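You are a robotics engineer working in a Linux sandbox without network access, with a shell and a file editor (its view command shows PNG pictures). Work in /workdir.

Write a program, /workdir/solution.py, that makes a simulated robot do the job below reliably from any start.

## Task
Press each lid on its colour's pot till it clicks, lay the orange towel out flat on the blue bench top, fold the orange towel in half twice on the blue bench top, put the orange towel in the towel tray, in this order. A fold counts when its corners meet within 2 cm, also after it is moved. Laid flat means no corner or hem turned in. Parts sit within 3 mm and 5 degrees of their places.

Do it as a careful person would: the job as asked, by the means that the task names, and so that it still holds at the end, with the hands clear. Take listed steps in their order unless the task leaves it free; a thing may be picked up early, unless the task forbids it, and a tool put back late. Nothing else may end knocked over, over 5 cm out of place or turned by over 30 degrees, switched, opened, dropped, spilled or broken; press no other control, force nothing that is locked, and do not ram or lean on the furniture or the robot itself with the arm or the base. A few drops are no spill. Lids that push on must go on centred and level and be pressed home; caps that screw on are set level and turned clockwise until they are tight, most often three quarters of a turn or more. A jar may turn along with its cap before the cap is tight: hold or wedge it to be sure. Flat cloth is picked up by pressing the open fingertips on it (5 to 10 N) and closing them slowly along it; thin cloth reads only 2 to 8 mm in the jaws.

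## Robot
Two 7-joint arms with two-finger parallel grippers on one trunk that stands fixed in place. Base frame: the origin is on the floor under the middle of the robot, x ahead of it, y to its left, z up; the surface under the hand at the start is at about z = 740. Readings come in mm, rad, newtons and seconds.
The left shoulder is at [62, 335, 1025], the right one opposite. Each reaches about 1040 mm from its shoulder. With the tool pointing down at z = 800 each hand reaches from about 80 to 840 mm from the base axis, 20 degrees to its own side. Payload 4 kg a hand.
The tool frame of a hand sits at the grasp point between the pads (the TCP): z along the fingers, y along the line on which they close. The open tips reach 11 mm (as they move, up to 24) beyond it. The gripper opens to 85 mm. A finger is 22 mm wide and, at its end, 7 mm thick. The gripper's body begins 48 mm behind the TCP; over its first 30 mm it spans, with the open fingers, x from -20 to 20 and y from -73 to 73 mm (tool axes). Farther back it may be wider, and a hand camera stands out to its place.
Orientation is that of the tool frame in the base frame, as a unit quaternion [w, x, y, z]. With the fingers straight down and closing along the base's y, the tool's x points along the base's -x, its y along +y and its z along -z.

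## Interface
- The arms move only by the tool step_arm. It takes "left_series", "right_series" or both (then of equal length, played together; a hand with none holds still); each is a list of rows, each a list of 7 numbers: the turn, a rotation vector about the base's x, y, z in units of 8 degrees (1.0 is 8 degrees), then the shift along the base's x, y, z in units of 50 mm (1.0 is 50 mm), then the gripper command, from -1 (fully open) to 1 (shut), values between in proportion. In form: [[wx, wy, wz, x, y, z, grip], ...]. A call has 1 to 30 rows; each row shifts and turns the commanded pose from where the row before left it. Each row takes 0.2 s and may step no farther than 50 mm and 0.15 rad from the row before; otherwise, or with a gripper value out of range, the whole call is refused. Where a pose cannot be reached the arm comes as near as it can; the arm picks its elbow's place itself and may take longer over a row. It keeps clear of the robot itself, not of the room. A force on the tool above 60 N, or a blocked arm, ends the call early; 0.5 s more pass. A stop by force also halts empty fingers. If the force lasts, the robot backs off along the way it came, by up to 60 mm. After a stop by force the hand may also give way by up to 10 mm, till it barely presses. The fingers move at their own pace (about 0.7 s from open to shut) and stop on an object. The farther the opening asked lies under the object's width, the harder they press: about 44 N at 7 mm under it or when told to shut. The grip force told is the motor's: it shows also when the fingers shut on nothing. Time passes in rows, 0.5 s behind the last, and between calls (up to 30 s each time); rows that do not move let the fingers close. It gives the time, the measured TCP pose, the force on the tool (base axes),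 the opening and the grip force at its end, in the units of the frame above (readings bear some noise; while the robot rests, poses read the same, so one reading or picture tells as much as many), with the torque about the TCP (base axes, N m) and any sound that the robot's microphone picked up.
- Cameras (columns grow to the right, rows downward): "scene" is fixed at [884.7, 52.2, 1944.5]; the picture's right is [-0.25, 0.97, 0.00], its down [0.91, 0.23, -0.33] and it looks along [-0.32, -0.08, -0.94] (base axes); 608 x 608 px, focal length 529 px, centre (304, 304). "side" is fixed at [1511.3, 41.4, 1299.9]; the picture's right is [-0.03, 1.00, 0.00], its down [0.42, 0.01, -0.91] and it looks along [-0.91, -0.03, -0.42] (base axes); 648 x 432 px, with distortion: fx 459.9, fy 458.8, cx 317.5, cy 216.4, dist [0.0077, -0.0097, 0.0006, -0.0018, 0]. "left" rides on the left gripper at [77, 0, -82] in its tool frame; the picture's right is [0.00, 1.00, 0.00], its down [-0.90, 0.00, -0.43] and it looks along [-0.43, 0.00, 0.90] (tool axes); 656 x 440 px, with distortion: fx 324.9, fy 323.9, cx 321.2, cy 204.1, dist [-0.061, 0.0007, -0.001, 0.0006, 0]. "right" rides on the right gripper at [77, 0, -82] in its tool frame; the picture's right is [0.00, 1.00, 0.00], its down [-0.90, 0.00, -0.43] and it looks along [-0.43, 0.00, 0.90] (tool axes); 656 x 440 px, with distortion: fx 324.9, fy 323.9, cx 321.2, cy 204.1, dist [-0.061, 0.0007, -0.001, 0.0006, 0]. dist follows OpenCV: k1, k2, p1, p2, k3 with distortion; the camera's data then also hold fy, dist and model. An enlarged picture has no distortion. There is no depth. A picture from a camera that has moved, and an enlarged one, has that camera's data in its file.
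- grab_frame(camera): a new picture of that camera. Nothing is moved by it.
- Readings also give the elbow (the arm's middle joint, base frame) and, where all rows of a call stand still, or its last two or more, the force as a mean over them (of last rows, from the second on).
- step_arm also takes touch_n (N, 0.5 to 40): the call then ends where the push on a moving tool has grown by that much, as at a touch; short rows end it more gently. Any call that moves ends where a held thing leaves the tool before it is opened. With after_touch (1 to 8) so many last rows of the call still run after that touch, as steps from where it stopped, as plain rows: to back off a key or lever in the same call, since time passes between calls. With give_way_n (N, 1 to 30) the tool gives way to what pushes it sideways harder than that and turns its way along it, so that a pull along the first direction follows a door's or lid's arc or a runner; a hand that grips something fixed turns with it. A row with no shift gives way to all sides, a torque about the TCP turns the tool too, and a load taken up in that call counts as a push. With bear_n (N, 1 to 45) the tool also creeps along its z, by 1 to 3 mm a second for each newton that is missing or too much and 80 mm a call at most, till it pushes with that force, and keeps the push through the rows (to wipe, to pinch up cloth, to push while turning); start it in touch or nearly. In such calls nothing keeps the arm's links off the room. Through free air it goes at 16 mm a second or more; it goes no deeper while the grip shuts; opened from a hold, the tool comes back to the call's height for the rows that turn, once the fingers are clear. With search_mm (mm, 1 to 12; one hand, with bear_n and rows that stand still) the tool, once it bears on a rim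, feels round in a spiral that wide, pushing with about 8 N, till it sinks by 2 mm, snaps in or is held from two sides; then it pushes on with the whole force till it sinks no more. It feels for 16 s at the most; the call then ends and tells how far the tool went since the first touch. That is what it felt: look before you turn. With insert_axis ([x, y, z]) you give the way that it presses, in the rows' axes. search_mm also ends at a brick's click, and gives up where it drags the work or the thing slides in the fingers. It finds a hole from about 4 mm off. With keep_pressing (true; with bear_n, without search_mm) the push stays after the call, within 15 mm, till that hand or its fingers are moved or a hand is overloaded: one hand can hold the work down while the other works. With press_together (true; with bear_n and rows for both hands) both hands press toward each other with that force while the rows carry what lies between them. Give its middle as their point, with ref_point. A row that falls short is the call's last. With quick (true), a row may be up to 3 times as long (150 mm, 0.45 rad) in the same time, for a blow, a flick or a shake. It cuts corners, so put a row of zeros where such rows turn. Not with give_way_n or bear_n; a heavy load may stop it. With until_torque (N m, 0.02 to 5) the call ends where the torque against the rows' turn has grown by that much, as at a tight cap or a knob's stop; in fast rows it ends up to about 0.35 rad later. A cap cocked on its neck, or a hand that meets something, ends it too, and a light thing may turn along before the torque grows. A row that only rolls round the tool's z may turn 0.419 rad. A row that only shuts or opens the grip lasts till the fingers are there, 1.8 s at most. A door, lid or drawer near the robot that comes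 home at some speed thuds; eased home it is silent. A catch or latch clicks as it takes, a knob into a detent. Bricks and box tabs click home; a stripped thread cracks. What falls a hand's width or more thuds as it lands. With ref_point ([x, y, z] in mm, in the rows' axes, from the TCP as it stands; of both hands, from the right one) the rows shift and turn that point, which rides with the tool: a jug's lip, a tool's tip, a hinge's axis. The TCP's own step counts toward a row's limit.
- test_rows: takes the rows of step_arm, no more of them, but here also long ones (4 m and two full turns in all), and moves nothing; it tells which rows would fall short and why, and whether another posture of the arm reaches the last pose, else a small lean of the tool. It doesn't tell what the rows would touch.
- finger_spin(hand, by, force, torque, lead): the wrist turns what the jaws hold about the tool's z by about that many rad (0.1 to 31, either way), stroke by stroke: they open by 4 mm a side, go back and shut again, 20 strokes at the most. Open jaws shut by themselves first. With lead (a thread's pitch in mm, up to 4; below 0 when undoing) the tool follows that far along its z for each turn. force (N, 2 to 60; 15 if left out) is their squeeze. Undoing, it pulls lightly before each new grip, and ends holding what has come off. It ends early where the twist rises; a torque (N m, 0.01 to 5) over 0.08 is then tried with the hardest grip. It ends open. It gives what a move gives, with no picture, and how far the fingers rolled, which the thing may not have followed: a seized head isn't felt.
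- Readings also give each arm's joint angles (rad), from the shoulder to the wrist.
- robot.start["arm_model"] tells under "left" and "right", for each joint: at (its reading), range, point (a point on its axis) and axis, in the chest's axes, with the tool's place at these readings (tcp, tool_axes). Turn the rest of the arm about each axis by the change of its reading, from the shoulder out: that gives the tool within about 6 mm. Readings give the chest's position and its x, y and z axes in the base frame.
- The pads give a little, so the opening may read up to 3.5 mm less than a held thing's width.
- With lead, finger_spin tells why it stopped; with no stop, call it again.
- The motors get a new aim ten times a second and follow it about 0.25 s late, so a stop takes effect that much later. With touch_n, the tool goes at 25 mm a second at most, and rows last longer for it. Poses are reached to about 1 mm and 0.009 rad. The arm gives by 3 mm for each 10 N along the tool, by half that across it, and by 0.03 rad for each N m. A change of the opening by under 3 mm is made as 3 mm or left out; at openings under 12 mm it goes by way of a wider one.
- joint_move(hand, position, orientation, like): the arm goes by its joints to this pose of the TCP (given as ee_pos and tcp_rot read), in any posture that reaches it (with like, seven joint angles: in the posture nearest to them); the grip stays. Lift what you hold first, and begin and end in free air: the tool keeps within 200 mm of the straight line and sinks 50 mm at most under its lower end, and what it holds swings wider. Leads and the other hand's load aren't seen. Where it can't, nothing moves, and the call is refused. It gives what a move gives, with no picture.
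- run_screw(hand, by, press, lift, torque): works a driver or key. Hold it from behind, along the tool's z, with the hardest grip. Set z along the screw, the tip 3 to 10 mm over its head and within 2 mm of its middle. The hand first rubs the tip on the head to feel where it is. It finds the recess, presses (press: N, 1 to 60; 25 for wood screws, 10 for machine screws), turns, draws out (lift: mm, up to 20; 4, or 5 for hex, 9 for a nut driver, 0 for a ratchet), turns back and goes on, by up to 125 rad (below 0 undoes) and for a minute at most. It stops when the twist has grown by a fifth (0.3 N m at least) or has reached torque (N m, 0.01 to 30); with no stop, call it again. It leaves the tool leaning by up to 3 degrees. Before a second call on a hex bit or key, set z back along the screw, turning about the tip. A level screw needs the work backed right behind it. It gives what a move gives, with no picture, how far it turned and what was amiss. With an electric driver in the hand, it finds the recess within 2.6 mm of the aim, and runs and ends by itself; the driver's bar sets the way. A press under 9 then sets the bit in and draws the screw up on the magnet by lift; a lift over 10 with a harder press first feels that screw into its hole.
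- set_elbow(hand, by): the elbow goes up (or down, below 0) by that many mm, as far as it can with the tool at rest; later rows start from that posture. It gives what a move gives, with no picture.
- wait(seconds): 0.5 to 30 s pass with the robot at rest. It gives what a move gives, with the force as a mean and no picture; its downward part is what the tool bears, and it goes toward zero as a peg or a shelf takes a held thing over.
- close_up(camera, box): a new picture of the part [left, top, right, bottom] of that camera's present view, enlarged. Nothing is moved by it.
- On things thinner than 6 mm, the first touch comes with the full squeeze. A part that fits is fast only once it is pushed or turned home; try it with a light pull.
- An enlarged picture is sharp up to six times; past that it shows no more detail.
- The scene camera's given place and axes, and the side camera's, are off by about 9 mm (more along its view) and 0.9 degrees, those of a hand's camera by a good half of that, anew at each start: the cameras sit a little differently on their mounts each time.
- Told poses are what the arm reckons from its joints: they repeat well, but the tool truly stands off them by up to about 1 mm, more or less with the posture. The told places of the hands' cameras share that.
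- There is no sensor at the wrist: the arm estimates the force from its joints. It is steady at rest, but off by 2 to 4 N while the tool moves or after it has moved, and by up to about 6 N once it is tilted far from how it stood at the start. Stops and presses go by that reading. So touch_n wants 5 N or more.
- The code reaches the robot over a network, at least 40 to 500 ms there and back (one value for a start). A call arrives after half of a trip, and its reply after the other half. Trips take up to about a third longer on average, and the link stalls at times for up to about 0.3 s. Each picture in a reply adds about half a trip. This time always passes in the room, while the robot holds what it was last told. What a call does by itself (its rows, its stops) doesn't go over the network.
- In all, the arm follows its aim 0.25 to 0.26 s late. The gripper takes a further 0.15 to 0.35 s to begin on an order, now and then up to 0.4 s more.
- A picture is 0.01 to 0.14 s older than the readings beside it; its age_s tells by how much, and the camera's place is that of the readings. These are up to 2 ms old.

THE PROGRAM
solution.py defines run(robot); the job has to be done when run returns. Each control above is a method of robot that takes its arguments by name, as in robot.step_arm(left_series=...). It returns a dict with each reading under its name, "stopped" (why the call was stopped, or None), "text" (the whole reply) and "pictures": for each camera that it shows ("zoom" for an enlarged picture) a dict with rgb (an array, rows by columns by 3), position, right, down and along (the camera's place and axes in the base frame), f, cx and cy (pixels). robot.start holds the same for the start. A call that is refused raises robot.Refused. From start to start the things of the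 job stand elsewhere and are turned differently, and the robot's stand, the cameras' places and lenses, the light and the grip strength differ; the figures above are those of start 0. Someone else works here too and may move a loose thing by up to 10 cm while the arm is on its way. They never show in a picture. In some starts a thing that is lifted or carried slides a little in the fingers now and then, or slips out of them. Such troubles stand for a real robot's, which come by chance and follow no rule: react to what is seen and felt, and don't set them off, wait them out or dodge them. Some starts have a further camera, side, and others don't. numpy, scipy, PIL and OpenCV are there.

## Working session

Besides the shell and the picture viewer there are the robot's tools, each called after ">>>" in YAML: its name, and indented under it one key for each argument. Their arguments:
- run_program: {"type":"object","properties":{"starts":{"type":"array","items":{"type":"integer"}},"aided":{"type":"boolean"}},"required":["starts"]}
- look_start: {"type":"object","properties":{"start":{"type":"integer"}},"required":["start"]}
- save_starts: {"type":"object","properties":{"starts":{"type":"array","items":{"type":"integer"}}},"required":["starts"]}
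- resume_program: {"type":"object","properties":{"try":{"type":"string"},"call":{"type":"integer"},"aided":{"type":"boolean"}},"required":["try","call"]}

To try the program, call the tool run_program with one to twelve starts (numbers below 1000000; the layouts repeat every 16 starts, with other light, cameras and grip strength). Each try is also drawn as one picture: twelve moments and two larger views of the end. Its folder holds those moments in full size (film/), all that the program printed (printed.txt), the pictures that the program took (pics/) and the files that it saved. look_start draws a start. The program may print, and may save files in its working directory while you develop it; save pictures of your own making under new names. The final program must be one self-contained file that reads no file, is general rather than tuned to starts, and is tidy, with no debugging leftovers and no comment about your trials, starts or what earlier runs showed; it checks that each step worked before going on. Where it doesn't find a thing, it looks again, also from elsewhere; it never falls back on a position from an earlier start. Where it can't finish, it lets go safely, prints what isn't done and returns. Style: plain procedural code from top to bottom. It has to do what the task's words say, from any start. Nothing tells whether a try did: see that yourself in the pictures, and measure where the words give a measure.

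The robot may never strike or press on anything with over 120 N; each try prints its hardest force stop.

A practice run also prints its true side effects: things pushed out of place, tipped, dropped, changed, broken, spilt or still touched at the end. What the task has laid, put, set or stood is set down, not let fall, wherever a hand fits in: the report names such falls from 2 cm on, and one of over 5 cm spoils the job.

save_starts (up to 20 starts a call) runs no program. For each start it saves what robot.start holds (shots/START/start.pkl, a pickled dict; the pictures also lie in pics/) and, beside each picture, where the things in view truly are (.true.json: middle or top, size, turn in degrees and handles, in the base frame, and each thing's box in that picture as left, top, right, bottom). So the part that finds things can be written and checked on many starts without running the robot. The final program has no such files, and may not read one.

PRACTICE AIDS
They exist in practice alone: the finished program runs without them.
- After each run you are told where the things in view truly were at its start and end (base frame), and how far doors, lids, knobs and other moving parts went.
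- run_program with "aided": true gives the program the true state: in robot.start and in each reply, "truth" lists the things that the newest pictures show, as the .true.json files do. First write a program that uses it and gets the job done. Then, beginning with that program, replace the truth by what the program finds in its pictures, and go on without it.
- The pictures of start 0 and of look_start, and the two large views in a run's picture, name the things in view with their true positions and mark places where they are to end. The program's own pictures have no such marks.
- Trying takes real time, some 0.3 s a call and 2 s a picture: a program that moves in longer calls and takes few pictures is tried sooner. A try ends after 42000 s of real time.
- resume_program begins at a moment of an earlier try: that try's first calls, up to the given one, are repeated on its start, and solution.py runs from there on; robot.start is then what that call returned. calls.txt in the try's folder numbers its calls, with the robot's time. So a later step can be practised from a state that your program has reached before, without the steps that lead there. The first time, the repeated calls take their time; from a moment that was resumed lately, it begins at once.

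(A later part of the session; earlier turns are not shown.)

```bash
cd /workdir && awk '/^## pot purple/{on=1} on{print; c++} c>95{exit}' runs/114_start175/trace.txt | grep -v "^     l " | grep -v "^     towel" | cut -c1-330; cat dev/tracer.py
```

```text
## pot purple [ 634.2 -350.9] [ 633.78543708 -350.66058753]
127 step bring_lid<cap_pot right=5 t=241.3 real=177
     r [634.0, -350.6, 812.8] F=[-1.5, -1.1, 0.9] w=47.9 g=9.5 q=[0.1, 0.9, 0.3, 1.3, -0.3, 1.0, 0.2]
     purple pot lid ([634.0, -352.0, 836.0], 11)
128 step seat_lid<cap_pot right=9 touch=6 t=243.5 real=179
     r [634.1, -350.8, 807.1] F=[-1.1, 0.9, 0.9] w=47.9 g=9.8 q=[0.1, 0.9, 0.3, 1.3, -0.3, 1.0, 0.2]
     !! stopped in row 6 (right hand): the force on the tool changed by as much as was asked; the commanded pose now lies on the row's line, as far along as the tool got
     purple pot lid ([634.0, -353.0, 831.0], 11)
129 step seat_lid<cap_pot right=2 bear_=10 searc=4 inser=[0, 0, -1] t=261.2 real=196
     r [635.2, -342.1, 801.5] F=[-6.3, 6.2, 11.1] w=51.1 g=6.7 q=[0.1, 0.9, 0.3, 1.3, -0.3, 1.0, 0.2]
     !! the right tool went since the first touch: [0.7, 8.2, -5.3]
     purple pot lid ([635.0, -344.0, 827.0], 6)
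## seated 8.2 [1.  8.8]
130 step set_opening<cap_pot right=1 t=263.8 real=198
     r [635.1, -343.2, 802.4] F=[0.2, -0.5, -0.1] w=63.7 g=0.1 q=[0.1, 0.9, 0.3, 1.3, -0.3, 1.0, 0.2]
     purple pot lid ([631.0, -343.0, 788.0], 22)
131 step cap_pot<cap_pots right=1 t=265.1 real=199
     r [635.8, -348.1, 841.0] F=[0.4, 1.2, -1.1] w=63.7 g=0.0 q=[0.1, 0.8, 0.3, 1.3, -0.3, 1.1, 0.2]
132 step cross<travel right=2 t=267.2 real=200
     r [634.7, -349.7, 845.5] F=[-2.0, -0.6, 1.1] w=0.0 g=16.3 q=[0.1, 0.8, 0.3, 1.3, -0.2, 1.1, 0.2]
133 step set_opening<press_lid_home right=1 t=268.4 real=200
     r [634.6, -349.7, 845.3] F=[-2.0, -0.7, 1.1] w=0.0 g=16.3 q=[0.1, 0.8, 0.3, 1.3, -0.2, 1.1, 0.2]
134 step press_lid_home<cap_pot right=2 t=270.1 real=202
     r [634.6, -351.8, 823.4] F=[-0.1, -1.1, 2.9] w=0.0 g=16.7 q=[0.1, 0.8, 0.3, 1.3, -0.3, 1.0, 0.2]
     purple pot lid ([632.0, -344.0, 790.0], 12)
135 step press_lid_home<cap_pot right=4 touch=6 t=271.9 real=203
     r [634.7, -352.0, 822.3] F=[-0.3, 0.0, 1.0] w=0.0 g=13.2 q=[0.1, 0.8, 0.3, 1.3, -0.3, 1.0, 0.2]
     !! stopped in row 4 (right hand): the force on the tool changed by as much as was asked; the commanded pose now lies on the row's line, as far along as the tool got
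     purple pot lid ([632.0, -343.0, 792.0], 1)
136 step press_lid_home<cap_pot right=2 t=273.3 real=204
     r [634.4, -351.6, 821.9] F=[-0.9, 0.4, 6.3] w=0.0 g=10.2 q=[0.1, 0.8, 0.3, 1.3, -0.3, 1.0, 0.2]
     purple pot lid ([631.0, -342.0, 792.0], 1)
137 step press_lid_home<cap_pot right=2 t=274.8 real=206
     r [634.4, -351.2, 821.6] F=[-1.0, 0.5, 10.3] w=0.0 g=10.3 q=[0.1, 0.8, 0.3, 1.3, -0.3, 1.0, 0.2]
     purple pot lid ([632.0, -342.0, 791.0], 2)
138 step press_lid_home<cap_pot right=2 t=276.2 real=207
     r [634.6, -350.9, 821.4] F=[-2.1, 0.5, 13.5] w=0.0 g=10.0 q=[0.1, 0.8, 0.3, 1.3, -0.3, 1.0, 0.2]
     purple pot lid ([632.0, -342.0, 791.0], 3)
139 step press_lid_home<cap_pot right=2 t=277.7 real=209
     r [635.4, -350.7, 821.4] F=[-3.8, 1.4, 18.1] w=0.0 g=10.5 q=[0.1, 0.8, 0.3, 1.3, -0.3, 1.0, 0.2]
     purple pot lid ([633.0, -342.0, 791.0], 3)
140 step press_lid_home<cap_pot right=2 t=279.2 real=210
     r [636.4, -350.6, 821.0] F=[-2.7, 1.8, 21.2] w=0.0 g=9.9 q=[0.1, 0.8, 0.3, 1.3, -0.3, 1.0, 0.2]
     purple pot lid ([634.0, -342.0, 790.0], 5)
141 step press_lid_home<cap_pot right=2 t=280.6 real=212
     r [636.9, -350.7, 820.8] F=[-3.5, 1.5, 26.0] w=0.0 g=9.8 q=[0.1, 0.8, 0.3, 1.3, -0.3, 1.0, 0.2]
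142 step press_lid_home<cap_pot right=2 t=282.0 real=213
     r [637.5, -350.3, 820.7] F=[-4.9, 1.4, 30.2] w=0.0 g=10.0 q=[0.1, 0.8, 0.3, 1.3, -0.3, 1.0, 0.2]
     purple pot lid ([635.0, -342.0, 789.0], 10)
143 step press_lid_home<cap_pot right=2 t=283.6 real=215
     r [637.0, -349.7, 819.9] F=[-6.5, 2.6, 34.2] w=0.0 g=16.1 q=[0.1, 0.8, 0.3, 1.3, -0.3, 1.0, 0.2]
     purple pot lid ([634.0, -343.0, 787.0], 20)
144 step press_lid_home<cap_pot right=2 t=285.0 real=216
     r [637.4, -351.9, 819.3] F=[-7.2, -0.3, 38.0] w=0.0 g=10.2 q=[0.1, 0.9, 0.3, 1.3, -0.3, 1.0, 0.2]
     purple pot lid ([634.0, -345.0, 787.0], 17)
145 step press_lid_home<cap_pot right=2 t=286.4 real=217
     r [637.8, -354.3, 818.7] F=[-7.2, -2.7, 39.6] w=0.0 g=10.4 q=[0.1, 0.9, 0.3, 1.3, -0.3, 1.0, 0.2]
     purple pot lid ([635.0, -347.0, 787.0], 14)
146 step press_lid_home<cap_pot right=2 t=287.8 real=219
     r [629.6, -348.2, 847.4] F=[-1.5, 0.1, 2.3] w=0.0 g=16.5 q=[0.1, 0.8, 0.3, 1.3, -0.2, 1.1, 0.2]
     !! heard: snap
     purple pot lid ([634.0, -350.0, 783.0], 0)
147 step cross<travel right=1 t=289.1 real=219
     r [635.0, -350.7, 845.4] F=[-0.7, -1.9, 0.0] w=0.0 g=16.7 q=[0.1, 0.8, 0.3, 1.3, -0.2, 1.1, 0.2]
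148 step set_opening<press_lid_home right=1 t=290.3 real=220
     r [635.0, -350.7, 845.5] F=[-0.6, -1.9, 0.0] w=0.0 g=16.0 q=[0.1, 0.8, 0.3, 1.3, -0.2, 1.1, 0.2]
149 step press_lid_home<cap_pot right=2 t=291.8 real=221
     r [633.6, -351.4, 822.6] F=[-1.5, 0.8, 0.8] w=0.0 g=16.2 q=[0.1, 0.8, 0.3, 1.3, -0.2, 1.0, 0.2]
150 step press_lid_home<cap_pot right=4 touch=6 t=293.6 real=223
     r [634.5, -349.9, 813.5] F=[0.5, 1.6, 2.7] w=0.0 g=10.0 q=[0.1, 0.9, 0.3, 1.3, -0.2, 1.0, 0.2]
151 step press_lid_home<cap_pot right=2 t=295.1 real=224
     r [634.5, -350.0, 813.3] F=[-1.0, 1.9, 8.1] w=0.0 g=10.0 q=[0.1, 0.9, 0.3, 1.3, -0.2, 1.0, 0.2]
152 step press_lid_home<cap_pot right=2 t=296.5 real=225
     r [634.4, -350.0, 813.2] F=[-2.9, 2.0, 12.9] w=0.0 g=10.4 q=[0.1, 0.9, 0.3, 1.3, -0.2, 1.0, 0.2]
153 step press_lid_home<cap_pot right=2 t=297.9 real=226
     r [634.4, -350.0, 813.1] F=[-4.7, 2.1, 17.6] w=0.0 g=10.3 q=[0.1, 0.9, 0.3, 1.3, -0.2, 1.0, 0.2]
154 step press_lid_home<cap_pot right=2 t=299.4 real=228
     r [634.4, -350.0, 813.1] F=[-6.6, 2.1, 22.4] w=0.0 g=10.7 q=[0.1, 0.9, 0.3, 1.3, -0.2, 1.0, 0.2]
155 step press_lid_home<cap_pot right=2 t=300.9 real=229
     r [634.4, -350.0, 813.0] F=[-8.4, 2.2, 27.1] w=0.0 g=10.0 q=[0.1, 0.9, 0.3, 1.3, -0.2, 1.0, 0.2]
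156 step press_lid_home<cap_pot right=2 t=302.3 real=230
     r [634.4, -350.0, 813.0] F=[-9.7, 3.1, 30.6] w=0.0 g=10.4 q=[0.1, 0.9, 0.3, 1.3, -0.2, 1.0, 0.2]
157 step press_lid_home<cap_pot right=2 t=303.7 real=231
     r [634.5, -350.1, 812.8] F=[-11.6, 3.2, 35.3] w=0.0 g=10.0 q=[0.1, 0.9, 0.3, 1.3, -0.2, 1.0, 0.2]
158 step press_lid_home<cap_pot right=2 t=305.1 real=233
     r [634.5, -350.1, 812.8] F=[-13.4, 3.3, 40.1] w=0.0 g=10.4 q=[0.1, 0.9, 0.3, 1.3, -0.2, 1.0, 0.2]
159 step press_lid_home<cap_pot right=2 t=306.4 real=234
     r [634.5, -350.1, 812.8] F=[-15.2, 3.3, 44.8] w=0.0 g=10.2 q=[0.1, 0.9, 0.3, 1.3, -0.2, 1.0, 0.2]
160 step press_lid_home<cap_pot right=2 t=307.9 real=235
     r [634.5, -350.1, 812.7] F=[-17.0, 3.4, 49.6] w=0.0 g=9.8 q=[0.1, 0.9, 0.3, 1.3, -0.2, 1.0, 0.2]
161 step press_lid_home<cap_pot right=2 t=309.4 real=237
     r [634.2, -351.0, 844.8] F=[-0.5, -0.2, 0.9] w=0.0 g=15.8 q=[0.1, 0.8, 0.3, 1.3, -0.2, 1.1, 0.2]
162 step cross<travel right=8 t=312.2 real=239
     r [448.9, -508.2, 853.5] F=[-0.4, 0.3, 1.7] w=85.0 g=0.1 q=[-0.2, 0.5, 0.4, 1.9, -0.3, 0.8, 0.3]
163 step snap<pick_lid right=1 t=313.5 real=239
     r [449.2, -508.1, 853.5] F=[-0.4, 0.3, 1.7] w=85.0 g=0.0 q=[-0.2, 0.5, 0.4, 1.9, -0.3, 0.8, 0.3]
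"""Development wrapper: writes each call, its reply and the truth to trace.txt; keeps pictures with their state."""
import numpy as np, time, pickle, sys, builtins, cv2
class Trace:
    def __init__(s,robot):
        s.r=robot; s.start=robot.start; s.Refused=robot.Refused; s.f=open('trace.txt','w',buffering=1); s.n=0; s.t0=time.time(); s.state=robot.start
    def note(s,*a): s.f.write('## '+' '.join(map(str,a))+'\n')
    def __getattr__(s,name):
        def call(**kw):
            try: r=getattr(s.r,name)(**kw)
            except s.Refused as e:
                s.f.write(f'REFUSED {name} {e}\n'); raise
            s.n+=1
            opts={k:(len(v) if k.endswith('series') else v) for k,v in kw.items() if k not in('like','orientation')}
            fr=sys._getframe(1); who=[]
            while fr and fr.f_code.co_name!='run' and len(who)<4: who.append(fr.f_code.co_name); fr=fr.f_back
            line=f"{s.n} {name[:4]} {'<'.join(w for w in who if w not in('move','<genexpr>'))} {' '.join(f'{k[:5]}={v}' for k,v in opts.items())}"
            if 'time' in r:
                s.state=r
                line+=f" t={r['time']} real={time.time()-s.t0:.0f}"
                for h in('left','right'):
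                    if h+'_series' in kw or kw.get('hand')==h: line+=f"\n     {h[0]} {r[h+'_ee_pos']} F={r[h+'_ft_force']} w={r[h+'_gripper_width']} g={r[h+'_grasp_force']} q={np.round(r[h+'_joint angles'],1).tolist()}"
                ex=[l for l in r['text'].split('\n') if not l.startswith(('time','left_','right_','chest')) and 'joints allow' not in l and not l.startswith('stops so far')]
                if ex: line+='\n     !! '+' | '.join(ex)
                for t in r.get('truth',[]):
                    if t['name']=='orange towel':
                        x=f"\n     towel {np.round(t['own_corners']).astype(int).tolist()} open={t['lies_open']} top={t['top_z']}"
                        if x!=getattr(s,'__dict__').get('lt'): line+=x; s.lt=x
                    elif 'lid' in t['name']:
                        x=(t['centre'],t['tilt'])
                        if x!=s.__dict__.get(t['name']): line+=f"\n     {t['name']} {x}"; s.__dict__[t['name']]=x
            elif name=='test_rows': line+=' '+r['text']
            for c,p in r['pictures'].items():
                q={k:v for k,v in p.items() if k!='rgb'}; q['jpg']=cv2.imencode('.png',p['rgb'])[1]
                pickle.dump(dict(mount=dict(sys._getframe(1).f_globals.get('mount',{})),cam=q,camera=kw.get('camera'),who=who,truth=r.get('truth'),state={k:v for k,v in s.state.items() if k not in('pictures','text')}),open(f'shot_{s.n:03d}.pkl','wb'))
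            s.f.write(line+'\n')
            return r
        return call
def load(f):
    d=pickle.load(open(f,'rb')); d['cam']['rgb']=cv2.imdecode(d['cam'].pop('jpg'),1); return d
```

```bash
cd /workdir && python3 dev/story.py '114_start176' | cut -c1-150 | tail -75
```

```text
      shape [464 -20] 89 [292.2 209.6] [4.4 2.7] [3.2 2.3 1.3 0.3] 1.1
   256 t483 pinch r c0@39 flaw  w 4.0 lean 6 tw -180
   256 t483 pinch l c0@200 flaw  w 2.4 lean 6 tw 82
   279 overview hems 5 15 sides 2 21 diag 17 7 top 766.0 open 0.26  [3, 1, 2, 4]
279 t518 STAGE fold2
      shape [482 -57] 7 [208.8 147] [6.7 10] [2.7 1.1 7.3 4.2] 1.5
279 t518 LOST ['see_to_towel', 'fold_again']
   288 overview hems 5 15 sides 2 21 diag 17 7 top 766.0 open 0.26  [3, 1, 2, 4]
      shape [482 -57] 7 [207.4 146.1] [7.1 9.6] [2.2 1.5 7.5 3.3] 1.6
288 t533 ACTION 0 []
   297 t559 pinch r c3@16 flaw 0.7 w 2.4 lean 0 tw -175
302 t574 keeper right True 2.4 [2.2, 0.3, 2.0]
   310 t596 pinch l c1@19 flaw 2.2 w 8.4 lean 0 tw 90
   taut True 359 
   319 raise_elbow<lay_as_triangle<take_hem_by_ right hand out of reach, approached as far as the arm can: row 1
   322 peaks [('0.4', '0.02', '324'), ('0.7', '0.61', '428'), ('1.5', '-1.0', '30')]
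   333 overview hems 291 216 sides 314 272 diag 112 438 top 774.0 open 0.61  [1, 1, 2, 1]
333 t644 ACTION 0 [[(([434, -55]), 0.5), (([627, 163]), 0.6)], [(([627, 163]), 0.6), (([434, -55]), 0.5)]]
   340 t671 pinch l c1@23 flaw  w 2.4 lean 2 tw 178
   340 t671 pinch r c0@22 flaw  w 2.4 lean 6 tw 174
   taut False 256 
   354 overview hems 282 288 sides 350 340 diag 450 445 top 751.0 open 0.78  [-97, -95, 3, 9]
      shape [485 -104] -2 [325.1 286.4] [2.1 0.5] [1.6 0.2 0.8 1.7] 1.2
354 t702 ACTION draw
   364 overview hems 293 282 sides 429 436 diag 520 519 top 753.0 open 0.98  [1, 1, 3, 11]
      shape [556 -101] 0 [431 288.7] [7.9 7.8] [4.5 6.9 5 2.5] 1.9
368 t736 STAGE flat
   374 undisturbed 0.893
   378 overview hems 293 282 sides 429 436 diag 520 519 top 753.0 open 0.98  [1, 1, 3, 11]
      shape [556 -101] 0 [431 288.7] [7.9 7.8] [3.8 7.6 5.1 2.8] 1.9
   384 undisturbed 0.904
   390 t782 pinch l c1@191 flaw  w 2.4 lean 4 tw 180
   390 t782 pinch r c0@176 flaw  w 1.6 lean 4 tw 180
   399 overview hems 293 294 sides 43 29 diag 322 265 top 757.0 open 0.52  [1, 3, 1, 2]
399 t805 STAGE fold1
      shape [461 -24] 88 [306.8 215] [31.2 2.4] [4 31.1 2.4 1.6] 1.7
399 t805 LOST ['see_to_towel', 'fold_again']
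   408 overview hems 293 294 sides 43 29 diag 322 265 top 757.0 open 0.52  [1, 3, 1, 2]
      shape [461 -24] 88 [306.3 214.3] [29.9 1.7] [3.8 30.5 1.6 0.7] 1.8
408 t824 ACTION 0 [[(([575, 125]), 1.1), (([572, -172]), 0.9)], [(([572, -172]), 0.9), (([574, 122]), 2.0)]]
   418 t853 pinch r c3@9 flaw 2.0 w 2.8 lean 0 tw -90
   433 overview hems 152 147 sides 82 136 diag 191 71 top 789.0 open 0.21  [28, 11, 3, 23]
433 t894 ACTION 0 []
   442 t916 pinch l c0@25 flaw 1.0 w 2.4 lean 0 tw 170
447 t931 keeper left False 2.4 [0.8, 2.3, 2.1]
   455 t950 pinch r c2@36 flaw 0.8 w 2.0 lean 0 tw 16
   taut False 390 
   464 raise_elbow<lay_as_triangle<take_hem_by_ left hand out of reach, approached as far as the arm can: row 1
   467 peaks [('0.6', '1.0', '215'), ('1.5', '-0.83', '31'), ('1.5', '0.26', '415')]
   475 t993 pinch r c1@25 flaw 0.6 w 2.4 lean 0 tw -172
   taut False 256 
   489 overview hems 287 265 sides 310 360 diag 461 402 top 751.0 open 0.78  [-93, -93, 1, 2]
      shape [491 -112] -2 [328.4 285.1] [9.5 0.4] [27.7 1.9 4.4 7.6] 6.4
489 t1027 ACTION draw
   499 overview hems 294 261 sides 390 432 diag 526 461 top 752.0 open 0.98  [4, 7, 1, 2]
      shape [555 -93] -2 [430.2 287.4] [7.4 9.3] [27.2 4.1 0.7 5.6] 2.3
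499 t1052 ACTION smooth
499 t1052 strokes -1 []
499 t1052 strokes 1 ['left']
   504 smoothed hems 294 263 sides 389 433 diag 526 462 top 750.0 open 0.98  [4, 7, 1, 1]
   507 overview hems 294 263 sides 389 433 diag 526 462 top 750.0 open 0.98  [4, 7, 1, 1]
      shape [556 -94] -2 [430.8 287.2] [12.7 13] [22.9 4.5 0.7 7.1] 1.7
507 t1067 ACTION 0 [[(([339, -237]), 0.4), (([345, 61]), 0.4)], [(([345, 61]), 0.4), (([339, -237]), 0.4)], [(([770, -24
   513 t1089 pinch l c3@16 flaw  w 2.4 lean 12 tw 180
   513 t1089 pinch r c2@25 flaw  w 2.4 lean 12 tw 179
   taut True 220 
   527 overview hems 294 275 sides 358 347 diag 459 446 top 746.0 open 0.73  [1, 1, -122, -111]
      shape [472 -72] 2 [310.1 289.2] [1.9 5.8] [3.6 1.7 0.4 2.8] 1.1
527 t1120 ACTION draw
   537 overview hems 290 288 sides 422 437 diag 527 507 top 763.0 open 1.0  [1, 1, 2, 23]
      shape [556 -106] 1 [432.5 290.2] [3.8 0.4] [1.7 7.7 4 3.2] 1.2
541 t1154 STAGE flat
   547 undisturbed 0.932
   554 t1184 pinch l c3@182 flaw  w 2.4 lean 4 tw -180
   554 t1184 pinch r c2@197 flaw  w 2.4 lean 4 tw 180
```

```bash
cd /workdir && python3 dev/fold2stat.py '114*' | grep -v " hang " | cut -c1-130; grep -H "^## meet\|^## hem heights\|STAGE tray\|STAGE fold2" runs/114_*/trace.txt | sed 's/runs.114_start//; s/.trace.txt:## / /' | tr '\n' ';' | sed 's/;\([0-9]*\) STAGE fold2/\n\1 F2/g' | cut -c1-250
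```

```text
168@257 B-T (  7   0  -2) b-t (  5  -2  -2)
   269 eased w 3.7 T (-10   2 -19) B ( -5   3 -26)
   283 down  w 3.7 T ( -5  -2 -20) B (  1  -0 -26) b ( 19 -31 -31) t ( -3 -28 -34)
   291 end         T (  3 -37 -29) B ( 10 -32 -30) b ( 22 -35 -32) t (  0 -32 -34) MOST 22
169@248 B-T (  1  -5  -1) b-t (  3  -1  -2)
   259 eased w 4.8 T (-12   0 -17) B (-10   1 -24)
   273 down  w 4.8 T ( -7  -4 -20) B ( -2  -2 -26) b (  2 -33 -29) t ( -3 -27 -34)
   281 end         T ( -6 -33 -32) B ( -1 -34 -33) b (  3 -38 -34) t ( -3 -31 -34) MOST 10
169@384 B-T (  4  -1  -1) b-t (  0  -3  -3)
   395 eased w 4.8 T (-13   0 -15) B ( -9   2 -20)
   424 down  w 4.8 T ( -9  -3 -19) B ( -4  -2 -23) b (  0 -38 -30) t ( -4 -34 -35)
   432 end         T ( -7 -38 -32) B ( -1 -38 -33) b (  0 -43 -35) t ( -5 -37 -35) MOST 9
170@279 B-T (  2  -1  -1) b-t (  4   1  -2)
   291 eased w 3.9 T (-10   1 -18) B ( -8   2 -25)
   305 down  w 3.9 T ( -5  -2 -19) B ( -2  -2 -26) b (  3 -34 -31) t ( -8 -20 -34)
   313 end         T ( -2 -27 -33) B (  5 -13 -31) b (  9 -37 -32) t ( -4 -24 -34) MOST 24
170@484 B-T (  4  -8  -1) b-t (  6  -4  -7)
   496 eased w 3.3 T ( -3   0 -14) B ( -7   1 -26)
   525 down  w 3.3 T (  0  -2 -14) B ( -1  -2 -26) b (  2 -30 -27) t ( -8 -20 -34)
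   533 end         T (  4 -24 -30) B ( -2  -4 -30) b (  0 -32 -26) t ( -7 -20 -34) MOST 28
171@293 B-T (  5   9  -1) b-t (  6   2   0)
   305 eased w 3.7 T (-12   1 -19) B ( -0   1 -16)
   319 down  w 3.7 T ( -7  -3 -22) B (  3   0 -15) b (  3 -33 -34) t ( -4 -12 -33)
   327 end         T (  5 -37 -32) B (  9 -19 -30) b (  5 -37 -34) t ( -2 -15 -33) MOST 23
171@540 B-T (  5   7  -3) b-t (  4   5   0)
   552 eased w 2.2 T (  5   0  -9) B (  1   0 -31)
   566 down  w 2.2 T (  7   1  -8) B (  1  -1 -27) b ( -7 -32 -34) t (-33  32 -17)
   574 end         T (  8 -31 -25) B ( -2  -3 -32) b ( -7 -32 -34) t (-32  32 -17) MOST 75
172@245 B-T (  9  -6   0) b-t (  3  -5  -4)
   259 eased w 7.9 T (-11  -0 -22) B ( -7  -0 -25)
   279 eased w 10.4 T (-16  -3 -12) B (-12  -0 -26)
   299 eased w 7.6 T (-15  -4 -12) B (-12   2 -27)
   313 down  w 7.2 T ( -9  -9 -14) B ( -6  -4 -29) b (  7 -30 -30) t ( -3 -21 -34)
   321 end         T ( -5 -29 -30) B (  2 -27 -34) b ( 10 -30 -34) t ( -2 -22 -34) MOST 16
172@448 B-T (  7  -3  -6) b-t (  3  -7  -1)
   462 eased w 11.2 T ( -9  -5  -6) B (-15 -22 -56)
   479 eased w 4.0 T ( -8  -1  -9) B (-12   0 -13)
   508 down  w 4.0 T ( -5  -2 -10) B ( -8  -4 -14) b ( 15 -44 -32) t ( -9 -28 -34)
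   516 end         T (  7 -40 -28) B ( -0 -36 -34) b ( 17 -48 -34) t ( -8 -32 -34) MOST 30
173@463 B-T (  3 -19  -1) b-t (-17 -18   8)
   477 eased w 3.0 T (-12   0  -7) B (-10   1 -24)
   491 down  w 2.7 T ( -8  -3 -11) B ( -1  -2 -26) b (  0 -19 -34) t ( 17 -25 -31)
   499 end         T (  1 -21 -30) B (  7 -32 -34) b ( -2 -19 -34) t ( 16 -26 -34) MOST 19
174@256 B-T (  5  -3  -1) b-t (  5  -2  -4)
   267 eased w 3.6 T ( -8   1 -17) B ( -4   2 -25)
   281 down  w 3.6 T ( -4  -2 -18) B (  1  -1 -26) b (  5 -33 -32) t ( -3 -27 -34)
   289 end         T (  5 -40 -28) B (  9 -38 -30) b (  4 -37 -32) t ( -3 -31 -34) MOST 14
174@473 B-T (  5  -2  -7) b-t ( -6   6 -17)
   487 eased w 4.0 T (-10   0 -18) B ( -6   1 -25)
   516 down  w 4.0 T ( -6  -3 -21) B ( -1  -1 -27) b (  2 -35 -34) t (  3 -20 -34)
   524 end         T ( -7 -27 -25) B ( -3 -27 -31) b (  1 -36 -34) t (  3 -21 -34) MOST 15
176@245 B-T (  3   0  -7) b-t (  2  -3  -1)
   257 eased w 4.0 T (-10   1 -18) B ( -5   1 -24)
   271 down  w 4.0 T ( -5  -2 -20) B (  0  -2 -24) b (  3 -35 -34) t ( -7 -16 -32)
   279 end         T (  3 -31 -31) B (  5 -32 -32) b (  4 -37 -34) t ( -5 -18 -33) MOST 21
177@245 B-T (  2   1  -4) b-t (  3   1  -1)
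   256 eased w 4.5 T (-11   0 -18) B ( -9   2 -25)
   270 down  w 4.5 T ( -6  -4 -20) B ( -3  -2 -26) b (  3 -31 -32) t ( -9   3 -34)
   278 end         T ( 14 -36 -34) B (  6 -34 -32) b (  6 -34 -34) t ( -7   1 -34) MOST 43
177@396 B-T (  3   4   0) b-t (  3   3  -1)
   408 eased w 2.4 T (-13   3 -24) B ( -5 -31 -55)
   425 eased w 3.2 T (-15   2 -10) B ( -9   2 -24)
   454 down  w 3.2 T (-13  -4 -13) B ( -3  -2 -26) b (  2 -36 -30) t (-10 -14 -34)
   462 end         T (  2 -38 -33) B (  3 -35 -32) b (  5 -41 -34) t ( -8 -19 -34) MOST 26
178@303 B-T (  3  -1  -2) b-t (  0  -3  -2)
   314 eased w 3.0 T ( -7  -0   4) B (  4   1  -6)
   328 down  w 2.7 T ( -8  -1   2) B (  5   1  -5) b ( -3 -30 -32) t ( -2 -27 -33)
   336 end         T ( -7 -26 -17) B (  6 -26 -17) b ( -3 -30 -32) t ( -2 -28 -33) MOST 18
178@493 B-T (  4   1  -3) b-t ( -1  -2  -1)
   505 eased w 5.3 T (-10   0 -20) B ( -6   0 -25)
   534 down  w 4.9 T ( -6  -3 -23) B (  2  -2 -28) b ( -3 -33 -34) t ( -5 -27 -34)
   542 end         T ( -8 -30 -28) B ( -2 -32 -30) b ( -3 -35 -33) t ( -5 -29 -34) MOST 9
179@276 B-T (  5   1   0) b-t (  6   4  -2)
   288 eased w 2.9 T ( -5   1 -11) B ( -4   2 -24)
   302 down  w 2.9 T ( -2  -1 -11) B (  2  -1 -24) b (  5 -32 -23) t ( -3 -25 -34)
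   310 end         T (  7 -18 -25) B ( 10 -13 -27) b (  7 -35 -23) t ( -3 -28 -34) MOST 23
179@554 B-T ( -7 -17 -11) b-t (  6  -5  -3)
   565 eased w 2.3 T (  1   1  -6) B ( -9   2 -23)
   579 down  w 2.3 T (  2   1  -6) B ( -4  -1 -25) b (  8 -25 -34) t (-17  -9 -31)
   587 end         T (  5 -20 -20) B (  4 -24 -29) b (  9 -29 -34) t (-17 -12 -30) MOST 31
168 hem heights [-25.  -1.   0.   0.   1.   1.   1.   1.   1.]
168 F2;168 meet 10.6 144.5;168 hem heights [-25. -17.  13.  18.  18.  15. -12.   5.   5.];169 hem heights [-25.  -7.   1.   8.  10.   9.   7.   3.   1.]
169 F2;169 meet 24.6 144.3;169 hem heights [-25.  -1.   3.   6.   7.   6.   4.   1.   0.]
169 F2;169 meet 20.0 146.2;169 hem heights [-25.  -7.   2.  10.  15.  15.  13.  10.   7.];169 meet 20.2 150.8;169 STAGE tray;170 hem heights [-25.  -5.  -4.  -3.  -1.   3.   6.   7.   6.]
170 F2;170 meet 20.2 143.5;170 hem heights [-25. -11. -10.  21.  23.  23.  21.  18.  15.];170 hem heights [-25.  -2.   2.   3.   5.   5.   5.   5.   4.]
170 F2;170 meet 16.6 149.5;170 hem heights [-25.   1.   2.   6.  12.  13.  13.  11.   9.];170 meet 23.3 154.0;170 STAGE tray;171 hem heights [-25.   2.   3.   4.   4.   2.   1.   0.  -0.]
171 F2;171 meet 8.6 153.6;171 hem heights [-25.   6.  18.  19.  18.  12.   9.   8.  10.];171 hem heights [-25.  -1.   1.   2.   2.   2.   1.  -0.  -0.]
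171 F2;171 meet 12.6 170.5;172 hem heights [-25.   0.   1.   1.   1.   1.   1.   1.   0.]
172 F2;172 meet 21.8 148.2;172 hem heights [-25. -12.   7.   9.  10.  10.   9.   8.   7.];172 meet 23.3 154.4;172 STAGE tray;172 LOST [' "solution.py", line 1697, in see_to_towel\n    put_in_tray(plan)\n    ~~~~~~~~~~~^^^^^^\n  ', ' "solution.py", li
172 F2;172 meet 32.2 152.3;173 hem heights [-25.  -2.   2.   4.   5.   5.   5.   4.   3.]
173 F2;173 meet 29.1 150.0;174 hem heights [-25.   1.   3.   4.   5.   6.   7.   7.   6.]
174 F2;174 meet 19.1 145.7;174 hem heights [-25.   9.  12.  15.  15.  15.  13.  11.   8.];174 meet 5.0 150.1;174 hem heights [-25.   4.   5.   3.   1.   0.   1.   2.   4.]
174 F2;174 meet 15.6 153.3;174 hem heights [-25.  -5.  -2.  14.  16.  15.  15.  13.  10.];176 hem heights [-25.   2.   4.   4.   4.   4.   3.   3.   1.]
176 F2;176 meet 25.1 153.5;176 hem heights [-25.  -3.   1.   3.   3.   3.   3.   1.   1.];176 hem heights [-25.  -2.   0.   0.  -1.  -0.  -0.  -0.  -0.];177 hem heights [-25.   2.   3.   3.   3.   3.   3.   3.   2.]
177 F2;177 meet 10.8 157.4;177 hem heights [-25.   0.   2.   3.   3.   3.   2.   0.  -1.]
177 F2;177 meet 14.6 152.8;177 hem heights [-25.  -5.   2.  11.  11.   9.   7.   5.   5.];177 meet 31.8 153.6;178 hem heights [-25.   1.   8.   7.   5.   3.   2.  -0.  -0.];178 hem heights [-25.  -4.  -3.  -2.  -1.   1.   2.   3.   3.]
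178 F2;178 meet 3.6 148.1;178 hem heights [-25.  -4.  16.  16.  14.  11.   9.   8.   8.];178 hem heights [-25.  -3.  -3.  -3.  -3.  -3.  -3.  -3.  -3.]
178 F2;178 meet 12.0 149.0;178 hem heights [-25.  -4.   6.  10.  12.  12.  12.  11.   8.];178 meet 10.0 149.1;178 STAGE tray;179 hem heights [-25.   2.   7.   9.  10.  10.   9.   7.   6.]
179 F2;179 meet 16.4 145.2;179 hem heights [-25.   6.   6.   5.   5.   4.   4.   4.   4.];179 meet 20.2 152.8;179 STAGE tray;179 LOST [' "solution.py", line 1697, in see_to_towel\n    put_in_tray(plan)\n    ~~~~~~~~~~~^^^^^^\n  ', ' "solution.py", li
179 F2;179 meet 41.0 155.3;
```

```bash
cd /workdir && awk '/^## lid purple/{on=1} on{print; c++} c>30{exit}' runs/114_start175/trace.txt | grep -v "^     l " | grep -v "^     towel" | cut -c1-200; grep -h "^## seated" runs/11[234]*/trace.txt | awk '{print $3,$4,$5,$6}' | sort -n | tr '\n' ';'
```

```text
## lid purple [ 449.1 -507.8] [ 449.1 -507.8  763.7    0.    -0.   155.9   64. ]
119 step cross<travel right=3 t=227.7 real=165
     r [450.0, -507.3, 788.4] F=[-1.5, 3.0, 0.7] w=64.1 g=0.0 q=[-0.2, 0.7, 0.4, 1.9, -0.4, 0.6, 0.4]
120 step snap<pick_lid right=1 t=228.9 real=165
     r [449.1, -507.5, 788.1] F=[-1.7, 1.3, -0.3] w=64.1 g=0.1 q=[-0.2, 0.7, 0.4, 1.9, -0.4, 0.6, 0.4]
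121 grab view_from<snap<pick_lid<cap_pot camer=right
122 step pick_lid<cap_pot right=5 touch=7 t=231.8 real=168
     r [449.1, -507.7, 763.0] F=[1.8, 0.0, 1.9] w=64.1 g=0.0 q=[-0.2, 0.7, 0.3, 1.9, -0.4, 0.6, 0.4]
123 step set_opening<pick_lid right=1 t=234.2 real=169
     r [449.7, -507.9, 764.0] F=[0.7, 1.9, 0.4] w=49.0 g=19.7 q=[-0.2, 0.7, 0.3, 1.9, -0.4, 0.6, 0.4]
     purple pot lid ([449.0, -508.0, 746.0], 0)
124 step bring_lid<cap_pot right=10 t=237.2 real=172
     r [589.1, -349.1, 823.3] F=[-0.9, -2.0, 0.7] w=47.2 g=14.7 q=[0.2, 0.8, 0.3, 1.5, -0.3, 0.9, 0.2]
     purple pot lid ([589.0, -349.0, 845.0], 8)
125 step snap<bring_lid right=1 t=238.4 real=173
     r [588.6, -349.5, 823.5] F=[-0.7, -1.3, 0.7] w=47.9 g=10.8 q=[0.1, 0.8, 0.3, 1.5, -0.3, 0.9, 0.2]
     purple pot lid ([588.0, -351.0, 847.0], 11)
126 grab view_from<snap<bring_lid<cap_pot camer=right
## pot purple [ 634.2 -350.9] [ 633.78543708 -350.66058753]
127 step bring_lid<cap_pot right=5 t=241.3 real=177
     r [634.0, -350.6, 812.8] F=[-1.5, -1.1, 0.9] w=47.9 g=9.5 q=[0.1, 0.9, 0.3, 1.3, -0.3, 1.0, 0.2]
     purple pot lid ([634.0, -352.0, 836.0], 11)
128 step seat_lid<cap_pot right=9 touch=6 t=243.5 real=179
     r [634.1, -350.8, 807.1] F=[-1.1, 0.9, 0.9] w=47.9 g=9.8 q=[0.1, 0.9, 0.3, 1.3, -0.3, 1.0, 0.2]
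     !! stopped in row 6 (right hand): the force on the tool changed by as much as was asked; the commanded pose now lies on the row's line, as far along as the tool got
     purple pot lid ([634.0, -353.0, 831.0], 11)
129 step seat_lid<cap_pot right=2 bear_=10 searc=4 inser=[0, 0, -1] t=261.2 real=196
     r [635.2, -342.1, 801.5] F=[-6.3, 6.2, 11.1] w=51.1 g=6.7 q=[0.1, 0.9, 0.3, 1.3, -0.3, 1.0, 0.2]
     !! the right tool went since the first touch: [0.7, 8.2, -5.3]
     purple pot lid ([635.0, -344.0, 827.0], 6)
## seated 8.2 [1.  8.8]
1.3 [ 0.9 -1.8];2.4 [-1.2 -0.8] ;3.9 [ 1.3 -0.7];4.1 [-1.1 0.1] ;4.2 [-0.8 -0.8] ;6.2 [0.1 0.1] ;6.3 [-0.3 0.3] ;6.3 [-0.4 -1.7] ;6.4 [-0.3 0.7] ;6.5 [ 0.3 -0.;6.5 [ 0.7 -0.2];6.6 [-0.3 -0.5] ;6.6 [-0.7 0.5] ;6.6 [1.1 0.6] ;6.8 [-0.2 1.1] ;6.8 [0.2 0.3] ;6.8 [0.3 0.1] ;6.9 [ 0.1 -0.7];6.9 [-0.2 -0.1] ;6.9 [-0.2 -0.2] ;6.9 [-0.4 -0.3] ;6.9 [0.7 0.8] ;6.9 [1. 0.4] ;6.9 [1. 0.7] ;7.0 [ 0.5 -0.1];7.0 [ 0.5 -1.;7.0 [-0. -0.1] ;7.0 [-0.2 -0. ];7.0 [-0.4 0.7] ;7.0 [-0.8 -0.2] ;7.0 [-2. 0.1] ;7.0 [0.1 0.1] ;7.0 [0.3 0.2] ;7.0 [0.3 0.4] ;7.0 [0.4 0.1] ;7.0 [0.6 0.5] ;7.1 [ 0.3 -0.5];7.1 [ 0.4 -0.4];7.1 [-0. 0.1] ;7.1 [-0.3 -0.6] ;7.2 [ 0.3 -0.;7.2 [ 0.5 -1.1];7.2 [ 1.2 -0.;7.2 [ 2. -0.7];7.2 [-0. 0.1] ;7.2 [0.4 0.1] ;7.2 [0.6 0.5] ;7.2 [0.7 0.5] ;7.2 [1.1 0.3] ;7.3 [ 0.3 -0.4];7.3 [ 0.8 -0.4];7.3 [ 0.9 -0.1];7.3 [-0.2 -0.3] ;7.3 [-0.4 0.3] ;7.3 [-0.6 1.4] ;7.3 [0.2 0.8] ;7.3 [0.5 1.1] ;7.4 [ 0.2 -0.3];7.4 [ 0.3 -0.4];7.4 [ 0.6 -0.6];7.4 [ 1.1 -0.3];7.4 [-0. 0.] ;7.4 [-0.2 -0. ];7.4 [-0.2 1.1] ;7.4 [-0.3 1.6] ;7.4 [-0.7 -1. ];7.4 [-1.1 0. ];7.4 [0.1 0. ];7.4 [0.2 0.1] ;7.4 [0.3 0.2] ;7.4 [0.4 0.2] ;7.4 [0.8 0.4] ;7.4 [0.9 0.6] ;7.4 [0.9 0.9] ;7.4 [0.9 1.6] ;7.5 [ 0.2 -0.9];7.5 [ 1. -0.4];7.5 [-0. -0.4] ;7.5 [-0.1 0.8] ;7.5 [-0.2 0. ];7.5 [-0.4 1.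 ];7.5 [-0.5 0.6] ;7.5 [0.1 0.2] ;7.5 [0.1 0.5] ;7.5 [0.4 1.1] ;7.5 [0.5 0.6] ;7.5 [0.5 1. ];7.5 [0.6 0.6] ;7.6 [ 0.1 -0.5];7.6 [ 0.2 -0.;7.6 [ 0.3 -0.2];7.6 [-0. 0.9] ;7.6 [-0. 1.] ;7.6 [-0.1 -0.5] ;7.6 [-0.1 -1.2] ;7.6 [-0.1 0.3] ;7.6 [-0.2 -0.4] ;7.6 [0.1 0.2] ;7.6 [0.2 0.2] ;7.6 [0.3 0.6] ;7.7 [ 0.3 -0.2];7.7 [ 0.5 -0.1];7.7 [-0.1 -0.1] ;7.7 [-0.2 -0. ];7.7 [-0.2 -0.6] ;7.7 [-0.3 0.4] ;7.7 [-0.7 -0.4] ;7.7 [-0.8 1.1] ;7.7 [-1.1 0.9] ;7.7 [0.5 0.5] ;7.7 [0.6 0.1] ;7.8 [ 0.1 -0.1];7.8 [ 0.3 -0.1];7.8 [-0.1 0.3] ;7.8 [-1.2 -1.1] ;7.8 [0.9 0.5] ;7.8 [1.1 0.7] ;7.9 [ 0.1 -0.2];7.9 [-0.1 -0. ];7.9 [-0.2 -0. ];7.9 [-0.2 0.1] ;7.9 [-0.5 0.6] ;7.9 [0.3 0.3] ;7.9 [0.5 0.7] ;7.9 [0.6 1.8] ;7.9 [0.9 0.4] ;7.9 [1. 0.9] ;8.0 [-0. -0.] ;8.0 [0.7 0.8] ;8.1 [-0.8 1.5] ;8.2 [-0. -0.1] ;8.2 [0.3 0.5] ;8.2 [1. 8.8] ;8.3 [-0.2 0.8] ;8.3 [0.1 1.5] ;8.4 [-0. -0.3] ;8.5 [0.4 0.4] ;8.6 [-0.1 -1.4] ;8.6 [-0.5 -1.1] ;8.6 [-0.5 0.1] ;8.7 [-0.6 -1.5] ;8.8 [-0.3 -0.2] ;8.9 [-0.1 -0. ];9.2 [-1.1 -1.6] ;9.4 [ 0.2 -0.1];9.7 [-1.4 1.3] ;10.1 [ 0.1 -0.4];10.1 [-0.4 -0.9] ;10.7 [-0.6 -0.1] ;
```

```bash
cd /workdir && python3 dev/release.py '114*' | grep -v "released\|pressed" | cut -c1-125 | awk '/^114/{print; k=0; next} {k++; if(k==1||k==2||k==4) print}' | sed 's/ R (.*//' ; for r in 168 170 171 176 177; do grep -n "grab" runs/114_start$r/trace.txt | grep side_view | cut -d: -f2 | cut -d' ' -f1 | tr '\n' ' '; echo; done
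```

```text
114_start168
   275 hanging   T (-56 -124 287) B (-49 -124 283) b (-26 -114  28) t (-32 -114  28)  b-t (  6   0   0)
   277 station   T (-56  85 178) B (-50  85 172) b ( 12 -30   5) t ( -8 -27   1)  b-t ( 20  -3   4)
   283 station   T ( -5  -2  15) B (  1  -0   9) b ( 19 -31   4) t ( -3 -28   1)  b-t ( 22  -3   3)
114_start169
   265 hanging   T (-36 -109 287) B (-31 -109 282) b ( -7 -133  24) t ( -8 -127  23)  b-t (  1  -6   1)
   267 station   T (-35 102 179) B (-32 103 173) b (  0 -22   7) t ( -5 -15   1)  b-t (  5  -7   6)
   273 station   T ( -7  -4  15) B ( -2  -2   9) b (  2 -33   6) t ( -3 -27   1)  b-t (  5  -6   5)
114_start169
   416 hanging   T (-39 -109 287) B (-33 -109 284) b ( -5 -115  18) t (-10 -112  20)  b-t (  5  -3  -2)
   418 station   T (-38 103 179) B (-33 103 175) b ( -1 -26   5) t ( -5 -21   1)  b-t (  4  -5   4)
   424 station   T ( -9  -3  17) B ( -4  -2  13) b (  0 -38   6) t ( -4 -34   1)  b-t (  4  -4   5)
114_start170
   297 hanging   T (-38 -129 289) B (-33 -129 283) b (-12 -117  29) t (-22 -106  34)  b-t ( 10 -11  -5)
   299 station   T (-37  82 178) B (-33  82 172) b (  4 -34   4) t ( -7 -23   1)  b-t ( 11 -11   3)
   305 station   T ( -5  -2  16) B ( -2  -2   9) b (  3 -34   4) t ( -8 -20   1)  b-t ( 11 -14   3)
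114_start170
   517 hanging   T (-42 -128 294) B (-41 -128 282) b ( -7 -130  27) t (-19 -134  26)  b-t ( 12   3   1)
   519 station   T (-41  82 185) B (-42  82 172) b (  2 -40  10) t ( -8 -30   1)  b-t ( 10 -10   9)
   525 station   T (  0  -2  21) B ( -1  -2   9) b (  2 -30   8) t ( -8 -20   1)  b-t ( 10 -11   7)
114_start171
   311 hanging   T (-48 -143 286) B (-39 -143 294) b (-23 -145  25) t (-22 -149  37)  b-t ( -1   4 -12)
   313 station   T (-48  68 175) B (-37  69 182) b ( -0 -38   1) t ( -5 -17   2)  b-t (  5 -21  -1)
   319 station   T ( -7  -3  13) B (  3   0  20) b (  3 -33   1) t ( -4 -12   2)  b-t (  7 -21  -1)
114_start171
   558 hanging   T (-63 -95 302) B (-63 -97 283) b (-11 -87   1) t (-48 -89  34)  b-t ( 37   2 -33)
   560 station   T (-59 117 189) B (-63 115 170) b (  0 -37   1) t (-39  20  17)  b-t ( 39 -57 -16)
   566 station   T (  7   1  27) B (  1  -1   8) b ( -7 -32   1) t (-33  32  18)  b-t ( 26 -64 -17)
114_start172
   305 hanging   T (-61 -141 292) B (-51 -136 279) b (-15 -133  19) t (-24 -129  26)  b-t (  9  -4  -7)
   307 station   T (-58  72 183) B (-52  77 167) b (  5 -33   6) t ( -5 -25   1)  b-t ( 10  -8   5)
   313 station   T ( -9  -9  21) B ( -6  -4   6) b (  7 -30   5) t ( -3 -21   1)  b-t ( 10  -9   4)
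114_start172
   500 hanging   T (-40 -134 298) B (-41 -134 293) b (-17 -150  35) t (-30 -146  37)  b-t ( 13  -3  -2)
   502 station   T (-37  78 187) B (-40  78 183) b (  5 -36   2) t (-18 -16   1)  b-t ( 23 -20   1)
   508 station   T ( -5  -2  25) B ( -8  -4  20) b ( 15 -44   3) t ( -9 -28   1)  b-t ( 24 -16   2)
114_start173
   483 hanging   T (-50 -111 296) B (-40 -112 283) b (-18 -110  30) t (  4 -120  13)  b-t (-22  10  17)
   485 station   T (-48  99 187) B (-41  98 172) b ( -2 -20   1) t ( 16 -26   3)  b-t (-18   6  -2)
   491 station   T ( -8  -3  24) B ( -1  -2   9) b (  0 -19   1) t ( 17 -25   4)  b-t (-17   6  -3)
114_start174
   273 hanging   T (-46 -129 290) B (-39 -128 284) b (-18 -125  25) t (-23 -122  27)  b-t (  5  -3  -2)
   275 station   T (-45  82 179) B (-39  82 172) b (  4 -37   6) t ( -3 -31   1)  b-t (  7  -6   5)
   281 station   T ( -4  -2  17) B (  1  -1  10) b (  5 -33   4) t ( -3 -27   1)  b-t (  8  -6   3)
114_start174
   508 hanging   T (-36 -119 286) B (-30 -119 281) b (-14 -122  23) t (-20 -94  35)  b-t (  6 -28 -12)
   510 station   T (-35  91 176) B (-30  91 170) b (  2 -33   1) t (  4 -18   1)  b-t ( -2 -15   0)
   516 station   T ( -6  -3  14) B ( -1  -1   8) b (  2 -35   1) t (  3 -20   1)  b-t ( -1 -15   0)
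114_start176
   263 hanging   T (-29 -119 287) B (-23 -119 285) b ( -3 -134  22) t ( -5 -113  25)  b-t (  2 -21  -3)
   265 station   T (-29  93 178) B (-24  93 174) b (  1 -32   1) t ( -7 -12   3)  b-t (  8 -20  -2)
   271 station   T ( -5  -2  15) B (  0  -2  11) b (  3 -35   1) t ( -7 -16   3)  b-t ( 10 -19  -2)
114_start177
   262 hanging   T (-69 -122 289) B (-65 -122 283) b (-21 -125  22) t (-27 -125  32)  b-t (  6   0 -10)
   264 station   T (-70  89 178) B (-66  90 171) b (  1 -35   1) t ( -8   0   1)  b-t (  9 -35   0)
   270 station   T ( -6  -4  16) B ( -3  -2  10) b (  3 -31   3) t ( -9   3   1)  b-t ( 12 -34   2)
114_start177
   446 hanging   T (-50 -121 294) B (-39 -122 282) b ( -5 -150  24) t (-19 -140  37)  b-t ( 14 -10 -13)
   448 station   T (-51  88 184) B (-41  88 171) b ( -1 -32   6) t ( -9 -10   1)  b-t (  8 -22   5)
   454 station   T (-13  -4  22) B ( -3  -2   9) b (  2 -36   5) t (-10 -14   1)  b-t ( 12 -22   4)
114_start178
   320 hanging   T (-46 -114 310) B (-33 -115 304) b ( -9 -134  22) t (-16 -105  19)  b-t (  7 -29   3)
   322 station   T (-45  97 199) B (-32  97 192) b ( -2 -32   2) t ( -1 -29   1)  b-t ( -1  -3   1)
   328 station   T ( -8  -1  36) B (  5   1  29) b ( -3 -30   2) t ( -2 -27   1)  b-t ( -1  -3   1)
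114_start178
   526 hanging   T (-42 -124 285) B (-35 -124 281) b ( -3 -127  17) t ( -4 -125  19)  b-t (  1  -2  -2)
   528 station   T (-42  87 176) B (-35  87 171) b ( -1 -37   2) t ( -3 -31   1)  b-t (  2  -6   1)
   534 station   T ( -6  -3  12) B (  2  -2   7) b ( -3 -33   1) t ( -5 -27   1)  b-t (  2  -6   0)
114_start179
   294 hanging   T (-42 -135 296) B (-38 -136 284) b (  3 -156  29) t ( -9 -139  24)  b-t ( 12 -17   5)
   296 station   T (-41  75 186) B (-38  74 173) b (  6 -37  11) t ( -3 -31   1)  b-t (  9  -6  10)
   302 station   T ( -2  -1  24) B (  2  -1  11) b (  5 -32  12) t ( -3 -25   1)  b-t (  8  -7  11)
114_start179
   571 hanging   T (-46 -106 303) B (-50 -108 284) b (-11 -112  21) t (-31 -85  24)  b-t ( 20 -27  -3)
   573 station   T (-45 105 193) B (-51 104 174) b (  8 -29   5) t (-17 -15   6)  b-t ( 25 -14  -1)
   579 station   T (  2   1  29) B ( -4  -1  10) b (  8 -25   1) t (-17  -9   4)  b-t ( 25 -16  -3)
193 214 270 276 332 
212 234 292 298 376 419 440 497 518 550 
185 227 249 306 312 367 409 430 463 496 553 559 
179 201 258 264 314 345 459 480 518 
179 200 257 263 313 341 409 426 447 484 
```

```bash
cd /workdir && cat dev/sidecrop.py; python3 dev/sidecrop.py 4 114_start177:257,263 114_start176:258,264 114_start168:270,276 114_start170:292,298 114_start171:306,312 114_start177:426,447; ls runs/114_start177/shot_2[4-8]*
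```

```text
"""sidecrop.py cols RUN:n,n : side pictures cropped round the towel"""
import sys; sys.path.insert(0,'/workdir/dev')
from viz import *
ims=[]
for item in sys.argv[2:]:
    run,ns=item.split(':'); run=sorted(glob.glob('/workdir/runs/*'+run))[-1]
    for n in ns.split(','):
        v=shot(f'{run}/shot_{int(n):03d}.pkl'); d=load(f'{run}/shot_{int(n):03d}.pkl'); im=np.ascontiguousarray(d['cam']['rgb'][...,::-1])
        r=np.array(d['state']['right_ee_pos']); c=s.to_pixels(v,np.array([r[0]+90,r[1]-20,850]))[0].astype(int); h=95
        k=400/(2*h); im=cv2.warpAffine(im,np.array([[k,0,200-k*c[0]],[0,k,200-k*c[1]]]),(400,400),flags=cv2.INTER_CUBIC)
        cv2.putText(im,run.split('start')[-1]+':'+n,(4,16),0,.5,(0,255,255),2); ims.append(im)
grid(ims,int(sys.argv[1]))
runs/114_start177/shot_245.pkl
runs/114_start177/shot_249.pkl
runs/114_start177/shot_251.pkl
runs/114_start177/shot_257.pkl
runs/114_start177/shot_259.pkl
runs/114_start177/shot_261.pkl
runs/114_start177/shot_263.pkl
runs/114_start177/shot_266.pkl
runs/114_start177/shot_269.pkl
runs/114_start177/shot_278.pkl
runs/114_start177/shot_284.pkl
runs/114_start177/shot_287.pkl
```

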